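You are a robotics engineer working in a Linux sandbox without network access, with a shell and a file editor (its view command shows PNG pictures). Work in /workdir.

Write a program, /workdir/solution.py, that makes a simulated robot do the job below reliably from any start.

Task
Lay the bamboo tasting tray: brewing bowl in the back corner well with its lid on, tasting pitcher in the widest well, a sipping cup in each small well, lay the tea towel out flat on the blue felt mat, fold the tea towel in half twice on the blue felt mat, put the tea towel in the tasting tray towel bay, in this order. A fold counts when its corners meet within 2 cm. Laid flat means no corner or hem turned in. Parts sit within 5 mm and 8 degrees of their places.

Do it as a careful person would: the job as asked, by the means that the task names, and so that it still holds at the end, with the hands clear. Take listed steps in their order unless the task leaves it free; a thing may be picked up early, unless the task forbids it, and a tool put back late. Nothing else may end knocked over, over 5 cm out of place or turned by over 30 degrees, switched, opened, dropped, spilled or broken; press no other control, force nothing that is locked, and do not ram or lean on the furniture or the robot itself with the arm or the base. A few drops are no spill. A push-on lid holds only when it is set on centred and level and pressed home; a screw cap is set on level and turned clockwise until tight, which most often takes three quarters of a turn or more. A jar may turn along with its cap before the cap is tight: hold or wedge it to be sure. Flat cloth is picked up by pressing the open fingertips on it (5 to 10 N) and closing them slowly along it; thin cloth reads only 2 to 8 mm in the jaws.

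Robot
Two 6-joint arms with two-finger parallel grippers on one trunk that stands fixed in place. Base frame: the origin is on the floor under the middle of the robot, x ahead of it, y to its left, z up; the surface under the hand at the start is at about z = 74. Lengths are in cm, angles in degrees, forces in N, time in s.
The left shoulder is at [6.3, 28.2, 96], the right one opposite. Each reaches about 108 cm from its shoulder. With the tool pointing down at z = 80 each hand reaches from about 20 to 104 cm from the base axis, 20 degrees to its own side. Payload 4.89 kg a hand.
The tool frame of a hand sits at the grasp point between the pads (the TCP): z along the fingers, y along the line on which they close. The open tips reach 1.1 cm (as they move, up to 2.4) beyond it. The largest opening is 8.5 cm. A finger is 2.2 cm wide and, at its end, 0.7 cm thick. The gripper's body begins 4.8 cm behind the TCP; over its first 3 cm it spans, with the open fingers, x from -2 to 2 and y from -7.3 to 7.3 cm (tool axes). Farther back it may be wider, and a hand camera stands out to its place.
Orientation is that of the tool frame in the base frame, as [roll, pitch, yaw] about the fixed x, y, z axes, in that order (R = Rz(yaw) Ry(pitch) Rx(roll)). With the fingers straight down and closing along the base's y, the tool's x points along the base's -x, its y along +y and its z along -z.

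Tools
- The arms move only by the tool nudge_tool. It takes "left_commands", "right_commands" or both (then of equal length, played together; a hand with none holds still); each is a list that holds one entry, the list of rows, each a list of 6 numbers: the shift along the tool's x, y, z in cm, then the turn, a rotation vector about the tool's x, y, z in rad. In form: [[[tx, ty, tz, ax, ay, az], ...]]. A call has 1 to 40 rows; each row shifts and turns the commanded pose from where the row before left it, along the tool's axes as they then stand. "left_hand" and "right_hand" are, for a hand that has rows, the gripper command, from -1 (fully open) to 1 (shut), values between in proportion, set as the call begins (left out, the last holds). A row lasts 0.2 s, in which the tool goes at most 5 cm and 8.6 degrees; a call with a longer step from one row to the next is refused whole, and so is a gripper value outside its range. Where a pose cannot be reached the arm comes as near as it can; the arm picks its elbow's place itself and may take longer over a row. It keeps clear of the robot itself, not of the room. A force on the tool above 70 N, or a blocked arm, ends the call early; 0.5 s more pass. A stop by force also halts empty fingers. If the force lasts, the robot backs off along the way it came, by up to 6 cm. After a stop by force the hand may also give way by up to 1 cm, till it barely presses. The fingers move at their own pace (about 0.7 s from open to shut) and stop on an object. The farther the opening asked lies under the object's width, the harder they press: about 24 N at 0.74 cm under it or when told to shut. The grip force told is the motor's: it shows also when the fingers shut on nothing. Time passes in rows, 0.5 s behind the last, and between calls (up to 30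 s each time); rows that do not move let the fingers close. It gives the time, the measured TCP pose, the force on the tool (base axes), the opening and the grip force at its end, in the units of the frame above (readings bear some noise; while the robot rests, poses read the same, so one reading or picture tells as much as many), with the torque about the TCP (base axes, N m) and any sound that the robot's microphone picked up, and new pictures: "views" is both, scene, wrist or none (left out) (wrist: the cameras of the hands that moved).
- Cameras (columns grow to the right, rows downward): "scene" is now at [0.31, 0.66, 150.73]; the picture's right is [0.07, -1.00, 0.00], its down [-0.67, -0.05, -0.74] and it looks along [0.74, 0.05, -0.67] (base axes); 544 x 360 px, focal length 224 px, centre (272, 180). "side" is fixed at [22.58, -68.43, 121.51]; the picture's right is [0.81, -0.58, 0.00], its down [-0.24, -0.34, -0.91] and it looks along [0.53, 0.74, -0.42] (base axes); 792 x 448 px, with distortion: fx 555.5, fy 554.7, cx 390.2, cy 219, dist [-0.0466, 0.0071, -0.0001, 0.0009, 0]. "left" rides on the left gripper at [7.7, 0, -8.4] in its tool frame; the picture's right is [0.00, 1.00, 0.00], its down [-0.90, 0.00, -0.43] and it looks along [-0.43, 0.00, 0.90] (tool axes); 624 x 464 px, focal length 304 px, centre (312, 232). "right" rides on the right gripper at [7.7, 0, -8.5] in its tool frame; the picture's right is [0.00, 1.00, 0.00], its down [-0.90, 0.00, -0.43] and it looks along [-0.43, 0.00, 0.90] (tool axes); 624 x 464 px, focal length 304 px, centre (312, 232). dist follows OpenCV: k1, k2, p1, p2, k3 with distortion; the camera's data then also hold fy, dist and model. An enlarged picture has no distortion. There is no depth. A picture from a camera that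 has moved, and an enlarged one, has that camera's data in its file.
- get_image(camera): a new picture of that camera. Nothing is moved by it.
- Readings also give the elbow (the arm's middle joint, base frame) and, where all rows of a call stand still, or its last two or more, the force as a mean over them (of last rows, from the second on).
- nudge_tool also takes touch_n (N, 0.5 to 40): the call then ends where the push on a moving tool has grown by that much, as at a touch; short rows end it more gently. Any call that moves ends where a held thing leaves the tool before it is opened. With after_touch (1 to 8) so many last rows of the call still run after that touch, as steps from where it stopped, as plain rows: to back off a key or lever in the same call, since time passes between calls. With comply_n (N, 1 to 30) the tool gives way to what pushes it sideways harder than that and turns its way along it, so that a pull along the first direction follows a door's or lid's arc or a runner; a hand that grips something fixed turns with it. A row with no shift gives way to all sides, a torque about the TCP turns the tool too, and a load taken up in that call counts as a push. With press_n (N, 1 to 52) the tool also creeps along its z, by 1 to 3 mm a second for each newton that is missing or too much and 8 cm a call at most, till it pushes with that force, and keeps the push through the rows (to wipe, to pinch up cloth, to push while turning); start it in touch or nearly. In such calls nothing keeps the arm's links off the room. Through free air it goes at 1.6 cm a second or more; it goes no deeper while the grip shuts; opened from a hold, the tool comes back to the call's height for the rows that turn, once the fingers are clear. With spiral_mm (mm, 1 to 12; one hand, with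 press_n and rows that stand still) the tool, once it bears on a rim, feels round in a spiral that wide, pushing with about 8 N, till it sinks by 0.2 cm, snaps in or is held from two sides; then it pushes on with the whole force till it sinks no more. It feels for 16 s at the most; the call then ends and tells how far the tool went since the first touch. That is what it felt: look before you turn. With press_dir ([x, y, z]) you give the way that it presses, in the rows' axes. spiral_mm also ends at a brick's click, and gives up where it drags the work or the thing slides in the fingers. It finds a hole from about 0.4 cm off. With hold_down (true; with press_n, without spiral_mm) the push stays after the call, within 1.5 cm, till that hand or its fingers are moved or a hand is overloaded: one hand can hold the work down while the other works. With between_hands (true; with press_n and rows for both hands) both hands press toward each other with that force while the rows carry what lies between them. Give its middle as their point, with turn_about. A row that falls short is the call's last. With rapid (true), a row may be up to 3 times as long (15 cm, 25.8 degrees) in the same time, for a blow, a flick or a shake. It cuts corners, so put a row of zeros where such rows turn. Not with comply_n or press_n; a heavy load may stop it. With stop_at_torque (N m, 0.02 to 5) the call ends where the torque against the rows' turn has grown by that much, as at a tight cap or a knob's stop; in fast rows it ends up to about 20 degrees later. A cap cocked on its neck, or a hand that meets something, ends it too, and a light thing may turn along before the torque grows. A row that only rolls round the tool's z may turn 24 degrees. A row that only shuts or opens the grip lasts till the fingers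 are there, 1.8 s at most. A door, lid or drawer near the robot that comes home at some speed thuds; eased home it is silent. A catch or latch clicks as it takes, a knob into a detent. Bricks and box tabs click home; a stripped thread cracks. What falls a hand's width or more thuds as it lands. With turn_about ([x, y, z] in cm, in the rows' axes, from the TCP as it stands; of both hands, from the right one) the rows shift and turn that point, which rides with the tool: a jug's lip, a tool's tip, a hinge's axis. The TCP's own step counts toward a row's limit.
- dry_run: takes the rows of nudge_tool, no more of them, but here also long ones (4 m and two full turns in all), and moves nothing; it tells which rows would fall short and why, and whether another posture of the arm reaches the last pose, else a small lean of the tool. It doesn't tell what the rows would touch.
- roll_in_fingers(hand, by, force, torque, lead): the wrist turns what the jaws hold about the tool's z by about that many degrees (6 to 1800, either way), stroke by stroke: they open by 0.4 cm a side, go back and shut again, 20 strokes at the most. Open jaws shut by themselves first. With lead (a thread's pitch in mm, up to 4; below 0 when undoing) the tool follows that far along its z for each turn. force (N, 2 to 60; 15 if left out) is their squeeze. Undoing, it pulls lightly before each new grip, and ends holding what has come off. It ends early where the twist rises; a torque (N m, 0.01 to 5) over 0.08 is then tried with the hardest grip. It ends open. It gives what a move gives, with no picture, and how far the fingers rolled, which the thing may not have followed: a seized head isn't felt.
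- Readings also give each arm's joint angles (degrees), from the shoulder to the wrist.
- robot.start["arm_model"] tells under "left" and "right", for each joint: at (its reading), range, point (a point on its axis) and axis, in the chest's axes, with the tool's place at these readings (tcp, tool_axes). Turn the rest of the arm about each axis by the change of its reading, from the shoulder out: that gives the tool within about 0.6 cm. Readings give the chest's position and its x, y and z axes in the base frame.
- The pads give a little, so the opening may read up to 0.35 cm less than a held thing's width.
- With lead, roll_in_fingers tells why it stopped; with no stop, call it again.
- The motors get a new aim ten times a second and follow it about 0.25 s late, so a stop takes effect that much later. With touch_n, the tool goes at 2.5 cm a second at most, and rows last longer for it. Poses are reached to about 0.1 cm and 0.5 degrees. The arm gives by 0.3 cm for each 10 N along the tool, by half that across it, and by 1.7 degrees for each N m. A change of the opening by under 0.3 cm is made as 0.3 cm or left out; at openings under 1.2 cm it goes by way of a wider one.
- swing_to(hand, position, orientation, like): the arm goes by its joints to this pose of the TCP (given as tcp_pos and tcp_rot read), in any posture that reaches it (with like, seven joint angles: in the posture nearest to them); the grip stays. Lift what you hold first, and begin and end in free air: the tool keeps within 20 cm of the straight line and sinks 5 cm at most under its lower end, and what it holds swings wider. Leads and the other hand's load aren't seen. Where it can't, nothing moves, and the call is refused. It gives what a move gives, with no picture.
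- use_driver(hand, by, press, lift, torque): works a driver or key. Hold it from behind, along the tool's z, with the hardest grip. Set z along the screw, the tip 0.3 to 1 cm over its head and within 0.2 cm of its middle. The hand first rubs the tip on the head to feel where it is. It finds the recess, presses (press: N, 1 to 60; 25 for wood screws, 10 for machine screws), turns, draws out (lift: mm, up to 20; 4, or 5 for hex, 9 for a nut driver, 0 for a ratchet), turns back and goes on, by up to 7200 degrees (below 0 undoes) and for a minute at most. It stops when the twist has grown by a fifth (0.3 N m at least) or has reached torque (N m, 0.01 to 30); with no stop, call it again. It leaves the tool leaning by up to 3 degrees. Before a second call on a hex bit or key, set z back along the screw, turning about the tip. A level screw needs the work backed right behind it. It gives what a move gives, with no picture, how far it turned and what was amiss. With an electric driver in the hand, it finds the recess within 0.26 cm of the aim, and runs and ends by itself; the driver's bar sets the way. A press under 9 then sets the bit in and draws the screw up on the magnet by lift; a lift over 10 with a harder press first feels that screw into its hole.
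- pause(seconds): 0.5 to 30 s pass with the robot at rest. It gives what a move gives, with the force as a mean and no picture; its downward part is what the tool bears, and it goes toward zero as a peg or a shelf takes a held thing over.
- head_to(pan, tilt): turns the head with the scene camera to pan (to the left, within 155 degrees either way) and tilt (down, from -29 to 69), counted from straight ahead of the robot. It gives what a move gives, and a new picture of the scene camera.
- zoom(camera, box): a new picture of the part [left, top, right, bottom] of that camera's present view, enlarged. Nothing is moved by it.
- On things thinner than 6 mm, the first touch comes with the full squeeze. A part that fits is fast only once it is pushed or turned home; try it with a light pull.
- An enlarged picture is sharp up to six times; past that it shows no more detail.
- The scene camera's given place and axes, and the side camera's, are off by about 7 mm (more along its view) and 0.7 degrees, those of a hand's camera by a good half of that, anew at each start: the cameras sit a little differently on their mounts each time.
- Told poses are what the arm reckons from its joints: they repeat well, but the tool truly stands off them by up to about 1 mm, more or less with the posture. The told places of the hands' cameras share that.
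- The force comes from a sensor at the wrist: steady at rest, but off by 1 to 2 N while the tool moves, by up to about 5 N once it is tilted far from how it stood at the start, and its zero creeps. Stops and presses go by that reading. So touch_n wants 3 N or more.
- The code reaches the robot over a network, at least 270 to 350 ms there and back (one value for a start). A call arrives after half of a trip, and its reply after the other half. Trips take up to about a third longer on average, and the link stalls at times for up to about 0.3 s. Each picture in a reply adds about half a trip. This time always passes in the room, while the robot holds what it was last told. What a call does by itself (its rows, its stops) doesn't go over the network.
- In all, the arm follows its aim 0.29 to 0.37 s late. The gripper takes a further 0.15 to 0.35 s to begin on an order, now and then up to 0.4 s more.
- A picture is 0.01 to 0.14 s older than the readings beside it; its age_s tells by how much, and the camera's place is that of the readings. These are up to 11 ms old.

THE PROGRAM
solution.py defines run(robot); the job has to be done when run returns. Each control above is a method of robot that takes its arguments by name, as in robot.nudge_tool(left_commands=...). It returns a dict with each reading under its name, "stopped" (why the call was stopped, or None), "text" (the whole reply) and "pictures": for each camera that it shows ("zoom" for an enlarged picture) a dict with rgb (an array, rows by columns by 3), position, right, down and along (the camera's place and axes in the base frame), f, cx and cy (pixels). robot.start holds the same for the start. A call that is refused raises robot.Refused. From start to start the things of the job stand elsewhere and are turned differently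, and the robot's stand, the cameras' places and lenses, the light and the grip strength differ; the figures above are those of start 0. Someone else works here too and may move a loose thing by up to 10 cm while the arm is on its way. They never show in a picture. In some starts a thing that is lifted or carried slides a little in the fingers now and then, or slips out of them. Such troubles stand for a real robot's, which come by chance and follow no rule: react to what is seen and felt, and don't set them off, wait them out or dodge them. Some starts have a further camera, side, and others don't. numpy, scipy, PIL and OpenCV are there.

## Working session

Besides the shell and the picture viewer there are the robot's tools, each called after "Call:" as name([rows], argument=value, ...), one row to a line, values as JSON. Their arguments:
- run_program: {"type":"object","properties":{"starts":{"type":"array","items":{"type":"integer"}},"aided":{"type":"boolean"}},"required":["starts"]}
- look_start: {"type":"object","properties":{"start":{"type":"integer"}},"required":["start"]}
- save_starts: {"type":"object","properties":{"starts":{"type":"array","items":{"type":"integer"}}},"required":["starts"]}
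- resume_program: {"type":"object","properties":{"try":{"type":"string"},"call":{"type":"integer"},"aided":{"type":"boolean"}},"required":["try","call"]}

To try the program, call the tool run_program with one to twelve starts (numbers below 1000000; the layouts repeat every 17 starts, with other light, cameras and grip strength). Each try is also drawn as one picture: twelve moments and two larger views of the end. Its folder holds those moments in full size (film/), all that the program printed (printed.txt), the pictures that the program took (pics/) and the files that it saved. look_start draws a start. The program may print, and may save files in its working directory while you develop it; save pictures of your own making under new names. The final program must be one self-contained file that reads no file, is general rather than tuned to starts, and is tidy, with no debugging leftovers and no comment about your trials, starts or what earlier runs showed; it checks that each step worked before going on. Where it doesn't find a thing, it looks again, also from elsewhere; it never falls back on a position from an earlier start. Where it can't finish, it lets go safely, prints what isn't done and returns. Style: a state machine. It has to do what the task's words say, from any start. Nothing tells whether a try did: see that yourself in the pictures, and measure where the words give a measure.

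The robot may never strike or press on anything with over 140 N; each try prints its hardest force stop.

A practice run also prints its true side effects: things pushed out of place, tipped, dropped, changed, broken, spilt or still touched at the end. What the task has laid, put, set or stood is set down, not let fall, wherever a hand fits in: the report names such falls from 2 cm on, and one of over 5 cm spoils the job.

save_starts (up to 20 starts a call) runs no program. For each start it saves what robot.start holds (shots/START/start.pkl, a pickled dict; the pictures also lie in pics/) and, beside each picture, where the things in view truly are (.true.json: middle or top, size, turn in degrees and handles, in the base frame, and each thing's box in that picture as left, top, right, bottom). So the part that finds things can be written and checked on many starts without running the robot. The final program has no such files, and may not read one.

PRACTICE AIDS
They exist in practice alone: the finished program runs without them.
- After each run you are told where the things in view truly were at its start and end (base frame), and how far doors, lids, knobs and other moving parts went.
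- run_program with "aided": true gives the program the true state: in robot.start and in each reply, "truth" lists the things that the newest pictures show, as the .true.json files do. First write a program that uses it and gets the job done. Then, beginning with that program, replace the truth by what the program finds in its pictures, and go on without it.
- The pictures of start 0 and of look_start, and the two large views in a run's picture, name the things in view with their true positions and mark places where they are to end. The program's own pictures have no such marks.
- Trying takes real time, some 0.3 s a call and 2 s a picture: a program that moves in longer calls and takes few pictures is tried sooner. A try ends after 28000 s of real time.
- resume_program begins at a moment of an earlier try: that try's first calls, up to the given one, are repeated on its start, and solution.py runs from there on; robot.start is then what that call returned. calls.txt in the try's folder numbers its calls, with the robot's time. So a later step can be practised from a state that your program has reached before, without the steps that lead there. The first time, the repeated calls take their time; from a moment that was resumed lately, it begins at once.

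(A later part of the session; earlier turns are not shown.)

```bash
cd /workdir && cat src/p7*.py src/p8*.py
```

```text
# ---------------------------------------------------------------- folding and stowing the towel

# A pinch from above catches only the top layer. So a folded towel is slid till its open end stands out
# over the table's edge, where the fingers take all layers from the side.
OVERHANG, LEAST_OVERHANG = 3.4, 2.2
CLAMP_OPENING, CLAMP_LEAN, CLAMP_MARGIN = 6.0, -75.0, 2.3
CLAMP_TURNS = {"left": 180, "right": 0}
CLAMP_SPLAYS = {"left": 12, "right": 12}
# Over the bay the left hand stands more upright, to keep clear of the tea things.
BAY_SPLAYS = {"left": 4, "right": 20}


def halved(size, axis):
    return size / np.where(np.arange(2) == axis, 2, 1)


class Folding(Cloth):
    """The two folds, and the way of the folded towel into the bay."""

    @property
    def edge(self):
        return self.mat.centre[0] + TABLE_FRONT

    def fold_flat(self, towel, length):
        """Lift the flat towel by its middle line till both halves hang, and draw it down to the left."""
        turns, (far_right, far_left, near_left, near_right) = dict.fromkeys(HANDS, 180), towel.quad
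        half = length / 2 - 0.1
        ends = {"left": far_left + half * unit(near_left - far_left),
                "right": far_right + half * unit(near_right - far_right)}
        line = heading(ends["left"] - ends["right"])
        self.take(towel, {hand: self.pinch_on_rim(hand, towel, end, SIDE[hand] * direction(line), line + 180, 4.0, 1.6)
                          for hand, end in ends.items()})
        left, right = (self.tips(hand)[:2] for hand in HANDS)
        middle, span, line = (left + right) / 2, dist(left, right) - 0.2, heading(left - right)
        goal = self.mat.centre + (-2.5, 5.5)
        above = goal - (0, half + 3)
        self.carry([self.abreast(middle, 1.7, span, turns, line)]
                   + [self.abreast(middle + share * (above - middle), half + 0.5, span, turns,
                                   line + share * wrap(180 - line)) for share in np.linspace(0, 1, 5)])
        self.carry([self.abreast(goal - (0, short), z, span, turns, 180, lean)
                    for short, z, lean in ((half - 1, half - 3, 0), (3.5, 3.5, 15), (0, 1.3, 15))], step=1.2)
        self.release(HANDS, 2.6)

    # ---- at the table's edge

    def lanes(self, towel):
        """The y at which each hand is to take the towel's near end."""
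        return {hand: towel.flank(hand, self.edge - 1) - SIDE[hand] * CLAMP_MARGIN for hand in HANDS}

    def lengths(self, towel):
        """How long the towel is in each hand's lane while it lies wholly on the table."""
        return {hand: np.ptp(towel.extent(y)) for hand, y in self.lanes(towel).items()}

    def overhangs(self, towel, lengths):
        """How much of the towel hangs over the edge in each hand's lane; it droops, so the far end has to tell."""
        return {hand: self.edge + lengths[hand] - towel.extent(y)[1] for hand, y in self.lanes(towel).items()}

    def slide_strip(self, towel, lengths):
        """Take the once folded towel by its spine and slide it out over the edge."""
        _, far, near, _ = towel.quad
        along = unit(far - near)
        self.take(towel, {hand: self.pinch_on_rim(hand, towel, point, -outward(along), heading(along), 3.0, 0.6)
                          for hand, point in (("left", near + 1.9 * along), ("right", far - 1.9 * along))})
        by = np.array([np.mean(list(self.overhangs(towel, lengths).values())) - OVERHANG, 0.0, 0.0])
        start = {hand: raised(self.body.pose(hand), 0.4) for hand in HANDS}
        self.carry([start, {hand: (position + by, rotation) for hand, (position, rotation) in start.items()}], step=1.0)
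        self.release(HANDS, 2.6)

    def facing(self, points, z, lean):
        """Both hands with their fingertips over these points, closing forward and back."""
        left, right = (points[hand] for hand in HANDS)
        return self.abreast((left + right) / 2, z, dist(left, right), CLAMP_TURNS, heading(left - right), lean,
                            CLAMP_SPLAYS)

    def push_square(self, towel, lengths):
        """Push the twice folded towel out over the edge from behind; the fingers lean over it and keep it down."""
        ys = {hand: towel.centre[1] + 4.2 * SIDE[hand] for hand in HANDS}
        starts = {hand: towel.extent(y)[1] + 0.8 for hand, y in ys.items()}
        ends = {hand: self.edge + lengths[hand] - OVERHANG - 0.3 for hand in HANDS}

        def behind(xs, back, z):
            poses = self.facing({hand: np.array([xs[hand] + back, ys[hand]]) for hand in HANDS}, 0.0, -15.0)
            return {hand: raised(pose, MAT_Z + z - gripper_points(*pose, 0.0)[:, 2].min())
                    for hand, pose in poses.items()}

        self.body.travel_both(behind(starts, 1.6, 5.0), opening=0.0)
        self.body.go(as_paths([behind(starts, 1.6, 1.0)]), step=2.0)
        self.body.move(as_paths([behind(starts, 1.6, 0.08)]), step=0.4, touch_n=3)
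        self.body.go(as_paths([behind(starts, 0.0, 0.1), behind(ends, 0.0, 0.1)]), step=0.6)
        self.body.go(as_paths([behind(ends, 2.0, 0.5), behind(ends, 2.0, 7.0)]), step=1.5)

    def clamp(self, towel, lengths, least_thickness):
        """Bring the lower fingers up under the overhanging end and shut; gives where its corners lie from the tips."""
        body, lanes = self.body, self.lanes(towel)

        def lower_tips(x, z, lean=CLAMP_LEAN):
            points = {hand: np.array([self.edge + x, y]) for hand, y in lanes.items()}
            poses = {}
            for hand, (position, rotation) in self.facing(points, TABLE_Z - MAT_Z + z, lean).items():
                upward = rotation[:, 1] * np.sign(rotation[2, 1])
                middle = position + tip_reach(0.0) * rotation[:, 2] + CLAMP_OPENING / 2 * upward
                poses[hand] = by_tips(middle, rotation, CLAMP_OPENING)
            return poses

        body.travel_both(lower_tips(-4.6, 10.0, CLAMP_LEAN / 2), opening=CLAMP_OPENING)
        body.go(as_paths([lower_tips(-4.8, 0.0), lower_tips(-3.6, -3.5)]), step=3.0)
        body.move(as_paths([lower_tips(-0.55, -3.5), lower_tips(-0.55, 0.9)]), step=1.0, touch_n=8)
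        body.hold(HANDS, rows=2, opening=0.0)
        if min(body.opening(hand) for hand in HANDS) < least_thickness:
            self.release(HANDS, CLAMP_OPENING)
            raise Trouble("the fingers did not catch all layers")
        return {hand: np.array([1.0 - overhang, lanes[hand] + SIDE[hand] * CLAMP_MARGIN - self.tips(hand)[1]])
                for hand, overhang in self.overhangs(towel, lengths).items()}

    def held_at(self, x, z, lean):
        """Both hands at that distance from the table's edge, each straight ahead of where it is."""
        return self.facing({hand: np.array([self.edge + x, self.tips(hand)[1]]) for hand in HANDS}, z, lean)

    def fold_strip(self, towel, lengths):
        """Hang the strip by one end, lay the other end down, go over it and bring the held end back onto it."""
        corners, length = self.clamp(towel, lengths, 0.15), np.mean(list(lengths.values()))
        free = length + np.mean([corner[0] for corner in corners.values()])
        half, span = free - length / 2, dist(self.tips("left")[:2], self.tips("right")[:2])
        self.carry([self.held_at(*station) for station in ((2, 5, -70), (5, 15, -35), (8, free + 2.5, 0),
                                                           (6, free + 1.5, 0))], step=2.0)
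        self.carry([self.held_at(*station) for station in ((9.5, free - 3, 0), (free + 1.5, 11, 8), (free + 4.5, 10, 8),
                                                           (free - 1, half - 0.5, -5))], step=1.5)
        laid = Towel([self.body.look(hand) for hand in HANDS], np.array([self.edge + 16, towel.centre[1]]))
        left, right = (point - corners[hand] - (0.4, 0) for hand, point in laid.near_corners().items())
        middle, line = (left + right) / 2, heading(left - right)
        self.carry([self.abreast(middle + short * direction(line - 90), z, span, CLAMP_TURNS, line, lean, CLAMP_SPLAYS)
                    for short, z, lean in ((0.45 * half, 0.72 * half, -25), (1.6, 4.2, -48), (0.1, 1.9, -62))],
                   step=1.2)
        self.release(HANDS, 1.5)

    def stow(self, towel, lengths, bay):
        """Hang the folded towel by its open end over the bay's far side and draw it down into it."""
        corners, length = self.clamp(towel, lengths, 0.3), np.mean(list(lengths.values()))
        free = length + np.mean([corner[0] for corner in corners.values()])
        span, end = dist(self.tips("left")[:2], self.tips("right")[:2]), length / 2 - free + 0.5

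        def over_bay(x, z, lean):
            return self.abreast(bay.at(x, 0), z, span, CLAMP_TURNS, bay.yaw + 90, lean, BAY_SPLAYS)

        self.carry([self.held_at(2, 5, -70), self.held_at(6, free + 5, -15), over_bay(7, free + 5, -10),
                    over_bay(7, free + 2, -10)], step=2.0)
        self.carry([over_bay(6, free + 0.4, -15), over_bay(3, free - 2.5, -25), over_bay(end + 1.8, 4.5, -45),
                    over_bay(end, 2.5, -52)], step=1.2)
        self.release(HANDS, 1.5)

# ---------------------------------------------------------------- the job

STEPS = ("lay the tea things in the tray", "lay the towel out flat on the mat", "fold the towel in half",
         "fold it in half again", "put it in the bay")
TRAY_LAID, SPREAD, FOLDED_ONCE, FOLDED_TWICE, STOWED = range(1, 6)
MOST_VISITS = {"find_mat": 6, "calibrate_cameras": 3, "inspect_tray": 20, "take_thing": 16, "carry_thing": 14,
               "set_thing_down": 14, "inspect_towel": 60}


class Job:
    """A state machine: each state is a method that does one step, checks it and gives the next state."""

    def __init__(self, robot):
        self.robot = robot
        self.body = Body(robot)
        self.mat = self.table = self.cloth = None
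        self.visits = Counter()
        self.progress = 0
        self.fallback = self.find_mat
        self.bowl_offset = np.zeros(2)
        self.thing = self.grip = self.turn_by = self.target = None
        self.towel = self.towel_place = self.flat_size = self.lengths = None

    def run(self):
        state = self.find_mat
        while state is not None:
            self.visits[state.__name__] += 1
            if self.visits[state.__name__] > MOST_VISITS.get(state.__name__, 12):
                break
            try:
                state = state()
            except (Trouble, self.robot.Refused) as trouble:
                print(f"{state.__name__}: {trouble}")
                self.let_go()
                state = self.find_towel if isinstance(trouble, Lost) else self.fallback
        self.let_go()
        print("Done." if self.progress == STOWED else "Not done: " + "; ".join(STEPS[self.progress:]))

    def let_go(self):
        """Set down whatever the hands hold, open them and lift them clear."""
        body = self.body
        if self.progress >= TRAY_LAID:
            self.cloth.put_down()
        for hand in HANDS:
            if body.squeeze(hand) > 2 and body.opening(hand) > 1.2:
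                body.shift([hand], (TABLE_Z + 2 - body.position(hand)[2]) * UP, step=0.3, touch_n=4)
                body.hold([hand], opening=min(body.opening(hand) + 1.8, MAX_OPENING))
            if body.position(hand)[2] < TABLE_Z + 14:
                body.shift([hand], (TABLE_Z + 15 - body.position(hand)[2]) * UP)
            if body.opening(hand) < MAX_OPENING - 0.3:
                body.hold([hand], opening=MAX_OPENING)

    def park(self, hand):
        place = self.mat.centre + (-17, 34 * SIDE[hand])
        self.body.travel(hand, (lifted(place, TABLE_Z + 28), tool_down()), opening=MAX_OPENING)

    def look_around(self, attempt):
        """A picture from the head, which turns elsewhere with each attempt."""
        picture = self.robot.head_to(pan=(-30, 0, 30)[attempt % 3], tilt=45)["pictures"]["scene"]
        return View.of(picture, self.body.gains["scene"])

    # ---- finding the work place

    def find_mat(self):
        """Find the mat with the head's camera, turning the head if it isn't in the picture."""
        view = self.look_around(self.visits["find_mat"])
        view = replace(view, clear=(view.hsv[..., 0] > 211).astype(np.float32) + (view.hsv[..., 0] < 190))
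        self.mat = rough_place([view], BLUE, MAT_Z, Rect(np.array([82.0, 0.0]), 0.0, np.array([70.0, 150.0])), 6.0)
        if self.mat is None:
            return self.find_mat
        return self.calibrate_cameras

    def calibrate_cameras(self):
        """Each hand looks at the mat from several sides, which shows how its camera is really mounted."""
        body = self.body
        for hand, other in (("right", "left"), ("left", "right")):
            self.park(other)
            body.camera_error[hand], views = np.zeros(6), []
            for x, y, z, yaw, lean in ((-4, 3, 29, 80, 0), (-11, 8, 26, 0, 0), (0, 0, 14, 0, 0),
                                       (-1, 3, 16, -90, -15), (-4, 3, 29, -90, 0)):
                place = lifted(self.mat.centre + (x, y * SIDE[hand]), TABLE_Z + z)
                body.travel(hand, (place, tool_down(yaw * SIDE[hand], lean)), opening=MAX_OPENING, settle=1)
                views.append(body.look(hand))
            result = calibrate(views, self.mat.centre)
            if result is None:
                raise Trouble("the mat's outline is not clear")
            body.camera_error[hand], self.mat = result
        body.walls = self.mat.centre + (TABLE_BACK, TABLE_LEFT) + WALL_GAP
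        self.table, self.cloth = Table(body, self.mat), Folding(body, self.mat)
        self.fallback = self.inspect_tray
        return self.inspect_tray

    # ---- the tea things

    def survey(self):
        """Look over the table's left part, and from further places if something is missing."""
        body, table, views = self.body, self.table, []
        area = Rect(self.mat.centre + (5, 25), 0.0, np.array([58.0, 80.0]))
        for places in (((-1, 8), (5, 24), (9, 41), (-5, 41)), ((-12, -5), (-8, 20), (10, 30), (-8, 48))):
            for place in sorted(places, key=lambda place: place[1], reverse=body.position("left")[1] > 22):
                body.travel("left", (lifted(self.mat.centre + place, TABLE_Z + 23), tool_down(-110, -25)), settle=1)
                views.append(body.look("left"))
            table.tray = find_tray(views, area, table.tray)
            if table.tray is None:
                continue
            table.things = find_things(views, area, table.tray, self.mat)
            lid = self.seated(LID, lifted(table.tray.at(*WELLS[0][1]), WELL_Z + LID_SEAT), 1.5)
            if lid is not None:
                table.things = [thing for thing in table.things if thing.kind is not BOWL]
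                table.things.append(Thing(BOWL, lifted(table.tray.at(*WELLS[0][1] + self.bowl_offset), WELL_Z)))
            if len(table.things) + (self.grip is not None) >= sum(kind.count for kind in KINDS):
                break
        if table.tray is None:
            raise Trouble("the tray is not to be seen")
        return views

    def seated(self, kind, goal, within=0.35):
        return next((thing for thing in self.table.things if thing.kind is kind
                     and dist(thing.foot[:2], goal[:2]) < within and abs(thing.foot[2] - goal[2]) < 0.5), None)

    def goal(self, kind, well):
        if kind is LID:
            return lifted(self.table.tray.at(*well + self.bowl_offset), WELL_Z + LID_SEAT)
        return lifted(self.table.tray.at(*well), WELL_Z)

    def inspect_tray(self):
        """See which things sit in their places, and choose the next one."""
        self.grip = None
        views, table, done = self.survey(), self.table, []
        for kind, well, _ in (WELLS[0], (LID, *WELLS[0][1:]), *WELLS[1:]):
            goal = self.goal(kind, well)
            thing = self.seated(kind, goal)
            if thing is None:
                break
            done.append(thing)
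            if kind is BOWL:
                self.bowl_offset = table.tray.local(thing.foot) - well
        else:
            self.progress, self.fallback = TRAY_LAID, self.inspect_towel
            return self.find_towel
        spare = [thing for thing in table.things if thing.kind is kind and not any(thing is d for d in done)]
        if not spare:
            raise Trouble(f"the {kind.name} is not to be seen")
        self.thing, self.target = min(spare, key=lambda thing: dist(thing.foot, goal)), goal
        self.turn_by = wrap(table.tray.yaw - spout_heading(views, self.thing)) if kind is PITCHER else None
        return self.take_thing

    def ignored(self):
        """The things that the held one may come close to."""
        return [self.thing] + [thing for thing in self.table.things if thing.kind is BOWL and self.thing.kind is LID
                               and thing.foot[2] > TABLE_Z + 1]

    def take_thing(self):
        """Come down on the thing, looking again on the way, and grip it."""
        body, table, thing = self.body, self.table, self.thing
        kind = thing.kind
        grip = table.plan_grip(thing, self.target, self.ignored(), self.turn_by)
        if grip is None:
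            self.target, self.turn_by = table.free_spot(thing), None
            grip = table.plan_grip(thing, self.target, self.ignored(), None)
        if grip is None:
            raise Trouble(f"no way to take the {kind.name}")
        body.travel("left", raised(grip.pose(thing.foot), HOVER), opening=MAX_OPENING, settle=1)
        for height in (kind.bite + 1.5, 0.0):
            view = body.look("left")
            seen = locate([view], kind, thing.foot, 1.0)
            if seen.score < LEAST_SCORE or dist(seen.foot, thing.foot) > 0.7 or self.neighbour_moved(view):
                self.let_go()
                return self.inspect_tray
            thing.foot = seen.foot
            if height:
                body.go({"left": [raised(grip.pose(thing.foot), height)]}, step=2.5, opening=grip.opening, settle=1)
        if body.move({"left": [grip.pose(thing.foot)]}, step=0.3, touch_n=5):
            if body.position("left")[2] > grip.pose(thing.foot)[0][2] + 0.4:
                raise Trouble(f"the fingers met something beside the {kind.name}")
            body.shift(["left"], 0.12 * UP)
        body.hold(["left"], opening=max(kind.grip_width - 1.2, 0.0))
        if abs(body.opening("left") - kind.grip_width) > 0.55 or body.squeeze("left") < 5:
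            body.hold(["left"], opening=grip.opening)
            raise Trouble(f"the {kind.name} is not in the fingers")
        self.grip = grip
        return self.carry_thing

    def neighbour_moved(self, view):
        """Whether a thing that this picture should show is gone from its place."""
        for thing in self.table.things:
            rim = lifted(thing.foot[:2] + thing.kind.radius * direction(np.arange(0, 360, 30)).T, thing.top)
            if (thing is not self.thing and thing.foot[2] < TABLE_Z + 1 and dist(thing.foot, self.thing.foot) < 18
                    and view.sample(view.clear, rim[None]).min() > 0.9
                    and locate([view], thing.kind, thing.foot, 0.8).score < 0.7 * LEAST_SCORE):
                return True
        return False

    def carry_thing(self):
        """Lift the thing and carry it low to its place; it goes back if it slides or the tray has moved."""
        body, table, grip, thing = self.body, self.table, self.grip, self.thing
        foot = body.position("left") - grip.pose(np.zeros(3))[0]
        cost, release = table.best_release(grip, self.target, self.ignored(), self.turn_by)
        if cost == np.inf:
            raise Trouble(f"no room to set the {thing.kind.name} down")
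        path = table.carry_path(grip, foot, release, self.target, self.ignored())
        gripped = body.look("left")
        body.go({"left": path[:1]}, step=1.2, settle=2)
        if sameness(gripped, body.look("left"), thing) < LEAST_SAMENESS:
            print(f"The {thing.kind.name} has slid in the fingers.")
            self.target = foot
            return self.set_thing_down
        body.go({"left": path[1:]}, step=2.5, settle=1)
        if body.opening("left") < thing.kind.grip_width - 0.8:
            raise Trouble(f"the {thing.kind.name} has left the fingers")
        if table.tray.outside(self.target) < 0 and fit_tray([body.look("left")], table.tray, 0.45)[1] < 0.2:
            print("The tray is no longer where it was.")
            body.go({"left": path[-2::-1]}, step=2.5)
            self.target = foot
        else:
            self.grip = release
        return self.set_thing_down

    def set_thing_down(self):
        """Lower the thing till it touches; if it meets the edge of its seat, feel round for the lowest spot."""
        body = self.body
        position, rotation = self.grip.pose(self.target)

        def height_at(offset, rise):
            for stop, rise in ((0.7, rise), (-1.3, 0.0)):
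                z = body.position("left")[2] + rise
                body.go({"left": [raised(body.pose("left"), rise), (lifted(position[:2] + offset, z), rotation)]},
                        step=0.5)
                if body.shift(["left"], (position[2] + stop - z) * UP, step=0.13, touch_n=3.5):
                    break
            return body.position("left")[2] - position[2]

        offsets = [np.zeros(2), *(0.35 * direction(np.arange(0, 360, 60)).T)]
        heights = [height_at(offsets[0], 0.0)]
        if self.table.tray.outside(self.target) < 0:
            while heights[-1] > max(0.27, heights[0] - 0.25) and len(heights) < len(offsets):
                heights.append(height_at(offsets[len(heights)], 0.9))
            if heights[-1] > max(0.27, heights[0] - 0.25):
                height_at(offsets[0], 0.9)
        body.hold(["left"], opening=self.grip.opening)
        body.shift(["left"], (HOVER - 2) * UP, step=2.0)
        body.hold(["left"], opening=MAX_OPENING)
        return self.inspect_tray

    # ---- the towel

    def find_towel(self):
        """With the hands out of the way, the head's camera shows roughly where the towel lies."""
        for hand in HANDS:
            self.park(hand)
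        patch = Patch(self.mat.centre, (32.0, 60.0), 0.4)
        blot, _ = red_blot(patch, [self.look_around(self.visits["find_towel"])], CLOTH_Z, self.mat.centre)
        self.towel_place = patch.points[blot].mean(0)
        return self.inspect_towel

    def inspect_towel(self):
        """Look at the towel, and choose the next step by its shape and its place."""
        cloth = self.cloth
        towel = self.towel = cloth.look(self.towel_place)
        looked_at, self.towel_place = self.towel_place, towel.centre
        if not towel.whole and dist(looked_at, towel.centre) > 3:
            return self.inspect_towel
        on_mat = self.mat.outside(towel.outline).max() < 1.0
        if towel.is_flat() and on_mat:
            self.progress, self.flat_size = SPREAD, np.sort(TOWEL_SIZE)[np.argsort(towel.box.size)]
            return self.fold_once
        if self.progress >= SPREAD:
            strip = halved(self.flat_size, 0)[::-1]
            square = halved(strip, 0)
            if towel.is_folded(strip) and (on_mat or self.progress >= FOLDED_ONCE):
                self.progress = FOLDED_ONCE
                return self.fold_again if self.can_clamp() else self.slide_strip
            if towel.is_folded(square) and self.progress >= (FOLDED_ONCE if on_mat else FOLDED_TWICE):
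                self.progress = FOLDED_TWICE
                if bay_of(self.table.tray).outside(towel.outline).max() < 0.3:
                    self.progress = STOWED
                    return None
                return self.stow_square if self.can_clamp() else self.push_square
        self.progress = TRAY_LAID
        return self.spread_towel

    def can_clamp(self):
        """Whether the folded towel stands far enough out over the table's edge."""
        if self.towel.outline[:, 0].min() > self.cloth.edge + 1 or self.lengths is None:
            self.lengths = self.cloth.lengths(self.towel)
        return min(self.cloth.overhangs(self.towel, self.lengths).values()) > LEAST_OVERHANG

    def spread_towel(self):
        plan = self.cloth.plan_spread(self.towel)
        if plan is None:
            raise Trouble("no way to take the towel")
        self.cloth.spread(self.towel, *plan)
        self.towel_place = self.mat.centre
        return self.inspect_towel

    def fold_once(self):
        self.towel_place = self.mat.centre
        self.cloth.fold_flat(self.towel, self.flat_size[0])
        return self.inspect_towel

    def slide_strip(self):
        self.towel_place = np.array([self.cloth.edge + 4, self.towel.centre[1]])
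        self.cloth.slide_strip(self.towel, self.lengths)
        return self.inspect_towel

    def fold_again(self):
        self.cloth.fold_strip(self.towel, self.lengths)
        self.towel_place = np.array([self.cloth.edge + 14, self.towel.centre[1]])
        return self.inspect_towel

    def push_square(self):
        self.towel_place = np.array([self.cloth.edge + 2, self.towel.centre[1]])
        self.cloth.push_square(self.towel, self.lengths)
        return self.inspect_towel

    def stow_square(self):
        bay = bay_of(self.table.tray)
        self.cloth.stow(self.towel, self.lengths, bay)
        self.towel_place = bay.centre
        return self.inspect_towel


def run(robot):
    Job(robot).run()
```

```bash
cd /workdir && cat dev/h.py dev/x.py tools/exp.sh tools/s.py tools/sub.py tools/g.sh; ls tools
```

```text
# ---- harness
import traceback
R_={}
def own(): r=R_['r']; return np.array(r.tw['own_corners']) if r.tw else np.zeros((4,3))
def gaps():
    O=own(); return {f'{a}{b}':round(dist(O[a],O[b]),1) for a,b in combinations(range(4),2) if dist(O[a],O[b])<9}
_ti=Towel.__init__
def _ti2(s,views,near,z=CLOTH_Z): s.views=views; _ti(s,views,near,z)
Towel.__init__=_ti2
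def snap(t,name,marks=()):
    r=R_['r']; P=Patch(t.centre,(20,22),0.1); ims=[P.seen(v,v.rgb,MAT_Z) for v in t.views]; cl=[P.seen(v,v.clear,MAT_Z)[...,None] for v in t.views]
    im=np.clip(255*sum(i*k for i,k in zip(ims,cl))/np.maximum(sum(cl),1e-3),0,255).astype(np.uint8)[::-1,::-1,::-1].copy()
    def px(p): q=(np.asarray(p)[:2]-P.low)/P.step; return int(im.shape[1]-1-q[1]),int(im.shape[0]-1-q[0])
    for p in own(): cv2.circle(im,px(p),4,(0,255,255),1)
    for p in t.outline[::3]: im[min(max(px(p)[1],0),im.shape[0]-1),min(max(px(p)[0],0),im.shape[1]-1)]=255
    if r.tw: cv2.putText(im,'%d%% z%.1f g%.1f'%(100*r.tw['lies_open'],r.tw['top_z'],max(gaps().values(),default=0)),(5,im.shape[0]-8),0,.7,(0,255,255),2)
    cv2.imwrite('v_%03d_%s.png'%(r.n,name),im)
    pickle.dump(dict(views=[(np.clip(v.rgb*128,0,255).astype(np.uint8),v.position,v.axes,v.focal,v.centre,np.packbits(v.clear>.5)) for v in t.views],near=t.patch.points.mean((0,1)),tw=r.tw),open('d_%03d_%s.pkl'%(r.n,name),'wb'))
    log('LOOK',r.n,name,'area %.0f'%t.area,t.box.centre,round(t.box.yaw,1),t.box.size,'fill %.2f'%(t.area/t.box.size.prod()),t.whole,'max',max(gaps().values(),default=0),r.tw and r.tw['lies_open'],r.tw and r.tw['top_z'],gaps(),own().tolist())
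def jaw(h,name):
    r=R_['r']; p=r.zoom(camera=h,box=[192,150,432,330])['pictures']['zoom']; cv2.imwrite('j_%03d_%s_%s.png'%(r.n,name,h[0]),p['rgb'][...,::-1])
def wrapm(cls,name,after):
    f=getattr(cls,name)
    def g(s,*a,**k):
        out=f(s,*a,**k); after(s,out,*a); return out
    g.__name__=name; setattr(cls,name,g)
def _clamped(s,out,t,*a):
    log('CLAMP',[s.body.opening(h) for h in HANDS],{h:round(float(v),2) for h,v in s.overhangs(t,a[0]).items()},np.round(list(a[0].values()),1),'before',own().tolist()); jaw('right','clamp'); log('HELD',own().tolist(),s.tips('right'))
wrapm(Folding,'clamp',_clamped)
wrapm(Cloth,'take',lambda s,o,t,P: log('TOOK',[(s.body.opening(h),s.body.squeeze(h)) for h in P]))
def _insp(s,out):
    snap(s.towel,getattr(out,'__name__','end'))
wrapm(Job,'inspect_towel',_insp)
SKIP_TRAY=False
class Dev(Job):
    def inspect_tray(self):
        if not SKIP_TRAY: return super().inspect_tray()
        self.survey(); self.progress,self.fallback=TRAY_LAID,self.inspect_towel; return self.find_towel
def run(robot):
    r=R_['r']=Spy(robot); R_['v']=which(robot)
    try: j=R_['j']=Dev(r); variant(R_['v'],j); j.run(); log('END',j.progress,dict(j.visits),r.last.get('time_s'))
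    except Exception: log('CRASH',traceback.format_exc()[-900:])
def variant(v,j): pass
SKIP_TRAY=True
MOST_VISITS.update(spread_towel=3,fold_once=2,fold_again=2,push_square=2,stow_square=2,slide_strip=2,inspect_towel=14)
LAYS=[((22,0,29),(17,0,23),(5,7,15),(-10.5,4,5),(-14.2,2,1.4)),
      ((22,0,29),(17,0,23),(-10.5,3,5),(-14.2,3,1.4)),
      ((22,0,29),(17,0,23),(-8,0,6.5),(-10.5,6,4),(-14.2,2,1.4))]
def variant(v,j):
    log('VARIANT',v%3)
    def lay(s,span,turns):
        return [s.abreast(s.mat.centre+(x,y*(span<23)),z,span,turns) for x,y,z in LAYS[v%3]]
    Cloth.lay_stations=lay
#!/bin/bash
# exp.sh file... : all src, plus helpers and the experiment
cd /workdir; cat src/p*.py dev/dbg.py "$@" > solution.py; python3 -m py_compile solution.py && date
#!/usr/bin/env python3
"""one line per start: states with area/gap"""
import sys,re,glob
run=sys.argv[1]
for d in sorted(glob.glob(f'/workdir/runs/{run}_start*'),key=lambda d:int(d.split('start')[1])):
    out=[]
    try: L=open(d+'/log.txt').read().split('\n')
    except OSError: L=['PRINT '+l for l in open(d+'/printed.txt').read().split('\n') if l]
    for l in L:
        l=l.replace('np.float64','')
        m=re.match(r'LOOK \d+ (\w+) area (\d+) \[.*?\] \S+ \[\s*([\d.]+)\s+([\d.]+)\s*\] fill (\S+) (\w+) max (\S+) (\S+) (\S+)',l)
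        if m:
            st,a,sx,sy,fill,wh,g,op,tz=m.groups()
            if int(a) in range(270,292) and not out[1:]: continue
            out.append(f"{st[:6]}({a} z{tz[1:]})" if int(a)>500 else f"{st[:6]}({float(sx):.1f}x{float(sy):.1f} {fill[1:]} g{g})")
        elif l.startswith('VARIANT'): out.append('V'+l[8:])
        elif l.startswith('PRINT'): out.append('<'+l[6:70]+'>')
        elif l.startswith('CLAMP'): out.append('c'+l[6:l.index(']')+1].replace(' ',''))
        elif l.startswith('CRASH'): out.append('CRASH')
        elif l.startswith('NOTE'): out.append(l[5:])
    print(d.split('start')[1]+':',' '.join(out))
def sub(f,a,b):
    f='/workdir/'+f; s=open(f).read(); assert s.count(a)==1,(f,a[:60],s.count(a)); open(f,'w').write(s.replace(a,b))
def between(f,a,b,new):
    """replace from the start of a up to (not including) b"""
    f='/workdir/'+f; s=open(f).read(); assert s.count(a)==1,(f,a[:60],s.count(a)); i=s.index(a); j=s.index(b,i+len(a)) if b else len(s); open(f,'w').write(s[:i]+new+s[j:])
#!/bin/bash
# g.sh RUN pattern [width]
cd /workdir; for d in $(ls -d runs/$1_start* | sort -t t -k3 -n); do echo "== $d"; grep -E "$2" $d/log.txt | sed -E 's/array//g; s/np.float64//g; s/  +/ /g' | cut -c1-${3:-230}; done
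exp.sh
g.sh
gg.sh
mont.py
s.py
show.sh
sub.py
summ.py
```

```bash
cd /workdir && cat dev/dbg.py dev/data.py; cat shots/0/pics/000_scene.true.json | head -150; ls runs | tail -15
```

```text
# ---- development helpers
import pickle, time, builtins, re
_T0 = time.time()
def log(*a):
    with open('log.txt', 'a') as f: f.write(' '.join(str(x) for x in a) + '\n')
def print(*a): log('PRINT', *a)
np.set_printoptions(precision=2, suppress=True, linewidth=200)
class Spy:
    def __init__(s, robot):
        s._r = robot; s.start = robot.start; s.Refused = robot.Refused; s.n = 0; s.truth = {}; s.tw = None; s.seen = {}; s._note(robot.start)
    def _note(s, r):
        for t in r.get('truth') or []:
            s.truth[t['name']] = t
            if 'centre' in t and t['name'] != 'tea towel':
                old = s.seen.setdefault(t['name'], [])
                key = [*t['centre'], t.get('tilt', 0) / 10]
                if s.n and old and 'shirt' not in t['name'] and min(np.linalg.norm(np.array(o) - key) for o in old) > 0.25: log('      MOVED', t['name'], t['centre'], t['yaw'], t.get('tilt'))
                old.append(key)
            if t['name'] == 'tea towel':
                if s.tw is None or t['own_corners'] != s.tw['own_corners']: log('      tw', t['own_corners'], t['top_z'], t['lies_open'])
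                s.tw = t
    def __getattr__(s, name):
        f = getattr(s._r, name)
        def g(**k):
            r = f(**k); s.n += 1; s.last = r
            if name == 'nudge_tool':
                hs = [h for h in ('left', 'right') if h + '_commands' in k]
                o = {a: b for a, b in k.items() if a in ('press_n', 'touch_n', 'spiral_mm')}
                log(f"  [{s.n} t={r['time_s']} {time.time()-_T0:.0f}s n={len(k[hs[0]+'_commands'][0])} {o or ''}]", *[f"{h[0]} {r[h+'_tcp_pos']} F{r[h+'_ft_force']} w={r[h+'_grip_width']} g={r[h+'_finger_force']}" for h in hs], (r['stopped'] or '')[:90])
                for l in r['text'].split('\n'):
                    if l.split(':')[0] not in r and not l.startswith('stopped'): log('      >', l[:200])
            elif name == 'dry_run': log(f"  [{s.n} dry]", r['text'][:200])
            elif name != 'get_image': log(f"  [{s.n} {name}]")
            else: log(f"  [{s.n} pic {k['camera']}]")
            s._note(r)
            return r
        return g
def which(robot):
    return int(np.argmin(np.linalg.norm(np.array([[70.15, 30.19, 101.57], [63.51, 34.08, 103.96], [52.51, 30.75, 98.34], [56.02, 32.42, 102.75], [63.52, 26.09, 102.34], [67.89, 40.35, 104.45], [52.42, 29.17, 98.96], [69.75, 31.92, 101.77], [66.79, 31.86, 104.71], [67.82, 31.49, 98.75], [56.86, 23.07, 106.98], [53.35, 32.15, 99.97], [59.67, 20.04, 105.21], [66.89, 32.83, 103.63], [65.36, 34.39, 104.49], [56.09, 25.23, 99.61], [64.35, 37.31, 106.19]]) - robot.start['left_tcp_pos'], axis=1)))
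import pickle, json, glob, sys, cv2, numpy as np
sys.path.insert(0,'/workdir')
def lib():
    ns={}
    src=''.join(open(f).read() for f in sorted(glob.glob('/workdir/src/p*.py')))
    open('/workdir/out/lib_.py','w').write(src)
    sys.path.insert(0,'/workdir/out')
    import importlib, lib_
    return importlib.reload(lib_)
def views(s, run='010'):
    d=pickle.load(open(f'/workdir/runs/{run}_start{s}/views.pkl','rb'))
    for k in d: d[k]['rgb']=cv2.imdecode(d[k]['rgb'],1)
    return d
def truth(s):
    T=[]
    seen=set()
    for f in sorted(glob.glob(f'/workdir/shots/{s}/pics/*.true.json')):
        for t in json.load(open(f))['things']:
            k=(t['name'],tuple(t.get('centre',t.get('top'))))
            if k not in seen: seen.add(k); T.append(t)
    return T
def start(s): return pickle.load(open(f'/workdir/shots/{s}/start.pkl','rb'))
def save(f,rgb): cv2.imwrite('/workdir/out/'+f, rgb[...,::-1] if rgb.ndim==3 else rgb)
def grid(ims,cols):
    H=max(i.shape[0] for i in ims); W=max(i.shape[1] for i in ims)
    ims=[cv2.copyMakeBorder(i if i.ndim==3 else np.dstack([i]*3),0,H-i.shape[0],0,W-i.shape[1],0) for i in ims]
    while len(ims)%cols: ims.append(ims[0]*0)
    return np.vstack([np.hstack(ims[i:i+cols]) for i in range(0,len(ims),cols)])
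S=[0,1,3,10,11,12]
def mk(L,s,d,k,err=np.zeros(6)):
    hand='right' if k[0]=='r' else 'left'
    g=L.white_balance(start(s)['pictures'][hand]['rgb'])
    return L.View.of(d[k],g).shifted(err).without_fingers(*d[k]['tool'])
def errs(): return pickle.load(open('/workdir/out/E.pkl','rb'))
def u8(a): return np.clip(a*255,0,255).astype(np.uint8)

def runpic(run, n):
    f=glob.glob(f'/workdir/runs/{run}/pics/{n:03d}_*.json')
    f=[x for x in f if 'true' not in x][0] if isinstance(n,int) else None
    return loadpic(f)
def loadpic(f):
    d=json.load(open(f)); d['rgb']=cv2.imread(f[:-5]+'.png')[...,::-1]; d['name']=f.split('_')[-1][:-5]
    return d
def tool_of(p):
    T=np.array([[0,1,0],[-.9025,0,-.4307],[-.4307,0,.9025]]).T
    C=np.column_stack([p['right'],p['down'],p['along']])
    from scipy.spatial.transform import Rotation
    R=Rotation.from_matrix(C@T.T).as_matrix()
    return np.array(p['position'])-R@[7.7,0,-8.45],R
def runview(L, run, n, err=np.zeros(6), opening=8.5):
    p=runpic(run,n); g=L.white_balance(loadpic(f"/workdir/runs/{run}/pics/000_{p['name']}.json")['rgb'])
    v=L.View.of(p,g).shifted(err)
    return v.without_fingers(*tool_of(p),opening) if p['name'] in('left','right') else v
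def picnums(run,name): return sorted(int(f.split('/')[-1][:3]) for f in glob.glob(f'/workdir/runs/{run}/pics/*_{name}.png'))
{"time_s": 0.0, "things": [{"name": "bamboo tasting tray", "centre": [73.7, 30.3, 75.1], "size": [35.6, 21.6, 2.2], "yaw": -91.0, "tilt": 0, "foot_top_z": [74.0, 76.2], "box": [175, 173, 262, 213]}, {"name": "brewing bowl", "centre": [91.9, 48.8, 76.4], "size": [6.4, 6.2, 4.8], "yaw": -7.0, "tilt": 0, "foot_top_z": [74.0, 78.8], "box": [187, 157, 200, 169]}, {"name": "tasting pitcher", "centre": [90.9, 25.2, 76.4], "size": [5.0, 5.0, 4.8], "yaw": -3.0, "tilt": 0, "foot_top_z": [74.0, 78.8], "box": [233, 160, 243, 173]}, {"name": "sipping cup", "centre": [91.5, 16.2, 75.4], "size": [4.8, 4.8, 2.8], "yaw": 2.0, "tilt": 0, "foot_top_z": [74.0, 76.8], "box": [251, 164, 260, 172]}, {"name": "sipping cup", "centre": [104.1, 18.1, 75.4], "size": [4.8, 4.8, 2.8], "yaw": -13.0, "tilt": 0, "foot_top_z": [74.0, 76.8], "box": [251, 150, 259, 158]}, {"name": "brewing bowl lid", "centre": [96.8, 34.3, 75.3], "size": [6.4, 6.4, 2.6], "yaw": 4.0, "tilt": 0, "foot_top_z": [74.0, 76.6], "box": [218, 158, 230, 166]}, {"name": "tea towel", "centre": [77.4, -31.9, 75.4], "corners": [[79.9, -23.4, 74.9], [66.9, -22.2, 74.7], [73.8, -42.5, 74.9], [85.7, -37.3, 75.5]], "top_z": 78.1, "own_corners": [[80.0, -33.5, 74.1], [85.5, -37.3, 74.1], [72.6, -39.1, 74.1], [66.9, -22.2, 74.7]], "lies_open": 0.37, "box": [334, 178, 379, 213]}, {"name": "blue felt mat", "top": [81.0, -5.5, 74.4], "size": [35.0, 36.0], "yaw": -90.0}, {"name": "tasting tray towel bay", "top": [73.6, 23.5, 74.6], "size": [20.2, 19.8], "yaw": -91.0}, {"name": "bamboo size sign", "centre": [74.0, -56.0, 80.9], "size": [9.0, 3.0, 5.5], "yaw": -85.0, "tilt": 0, "foot_top_z": [78.1, 83.7], "box": [401, 184, 429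, 198]}]}027_start9
028_start6
028_start7
029_start0
029_start1
029_start10
029_start11
029_start2
029_start3
029_start4
029_start5
029_start6
029_start7
029_start8
029_start9
```

View /workdir/start0/pics/000_side.png

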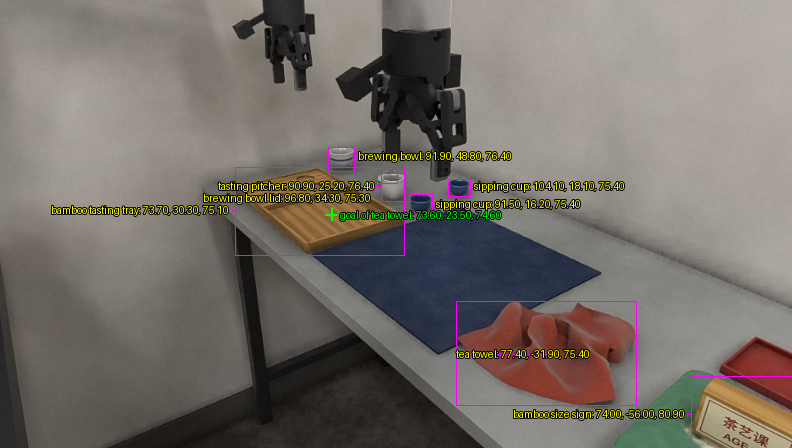

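```bash
cd /workdir && tools/s.py 029
```

```text
0: V0 fold_o(788 z6.4) slide_(28.1x14.5 .98 g1.3) fold_a(27.0x14.9 .95 g0.9) c[0.23,0.29] push_s(14.3x14.7 .99 g1.1) stow_s(12.9x15.1 .95 g1.3) c[0.41,0.43] end(14.3x14.6 .98 g0.9) <Done.>
1: V1 fold_o(786 z5.8) slide_(27.8x14.6 .97 g0.6) fold_a(27.3x14.8 .94 g1.4) c[0.24,0.29] push_s(14.2x14.7 .98 g1.2) stow_s(13.0x15.1 .94 g1.3) c[0.41,0.43] end(14.1x14.6 .97 g0.9) <Done.>
2: V2 spread(717 z6.0) <spread_towel: stopped in row 16 (left hand): the held thing left> spread(13.9x30.0 .72 g2.8) spread(11.8x30.0 .77 g2.4) <Not done: lay the towel out flat on the mat; fold the towel in h>
3: V0 fold_o(800 z5.5) slide_(28.1x14.5 .99 g0.6) fold_a(27.1x14.8 .96 g0.8) c[0.24,0.24] push_s(14.3x14.7 .98 g1.0) stow_s(13.3x14.9 .97 g1.1) c[0.39,0.39] end(14.1x14.6 .95 g1.2) <Done.>
4: V1 spread(708 z7.1) spread(717 z7.2) fold_o(796 z5.7) slide_(28.0x14.6 .98 g0.5) fold_a(27.1x14.9 .95 g1.4) c[0.25,0.25] push_s(14.3x14.9 .98 g1.2) stow_s(13.3x14.8 .96 g1.3) c[0.4,0.43] end(14.3x14.6 .97 g1.1) <Done.>
5: V2 fold_o(778 z5.9) slide_(27.9x14.8 .97 g0.7) fold_a(27.3x14.9 .94 g1.7) c[0.24,0.24] push_s(14.4x14.9 .98 g1.2) stow_s(13.6x15.0 .97 g1.6) c[0.4,0.4] end(14.0x14.6 .96 g1.2) <Done.>
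6: V0 fold_o(801 z5.3) slide_(28.1x14.8 .97 g0.7) fold_a(27.4x14.9 .95 g0.8) c[0.24,0.24] push_s(14.6x14.9 .97 g1.5) stow_s(12.6x15.0 .97 g1.7) <stow_square: the fingers did not catch all layers> stow_s(12.5x14.9 .98 g1.7) <stow_square: the fingers did not catch all layers> stow_s(12.5x14.9 .97 g1.7) <Not done: put it in the bay>
7: V1 spread(708 z6.9) fold_o(791 z5.7) slide_(30.0x13.6 .97 g0.4) fold_a(27.9x13.6 .96 g0.2) c[0.23,0.29] push_s(14.8x13.8 .98 g1.7) stow_s(13.3x13.9 .95 g1.7) c[0.43,0.49] end(14.9x13.8 .90 g1.6) <Done.>
8: V2 fold_o(791 z6.1) slide_(27.9x14.7 .98 g0.7) fold_a(26.9x14.9 .97 g0.9) c[0.25,0.29] push_s(14.4x14.9 .98 g1.1) stow_s(13.4x15.1 .96 g1.4) c[0.4,0.4] end(14.5x14.7 .98 g1.4) <Done.>
9: V0 spread(713 z6.3) fold_o(773 z5.9) slide_(30.1x13.4 .97 g0.6) fold_a(28.9x13.6 .95 g0.9) c[0.21,0.23] push_s(14.9x14.2 .97 g1.5) stow_s(13.9x14.1 .94 g1.3) c[0.39,0.37] end(15.8x13.9 .97 g3.0) <Done.>
10: V1 fold_o(802 z5.7) slide_(27.9x14.7 .98 g0.7) fold_a(26.9x14.8 .95 g0.7) c[0.25,0.25] push_s(14.3x14.7 .99 g1.1) stow_s(13.6x15.1 .97 g1.3) c[0.4,0.4] end(14.5x15.0 .97 g2.0) <Done.>
11: V2 fold_o(785 z6.7) slide_(28.0x14.8 .98 g0.8) fold_a(27.4x14.8 .95 g1.2) c[0.27,0.27] push_s(14.3x14.8 .98 g1.0) stow_s(12.9x14.8 .97 g1.3) c[0.39,0.43] end(14.1x14.6 .97 g1.1) <Done.>
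```

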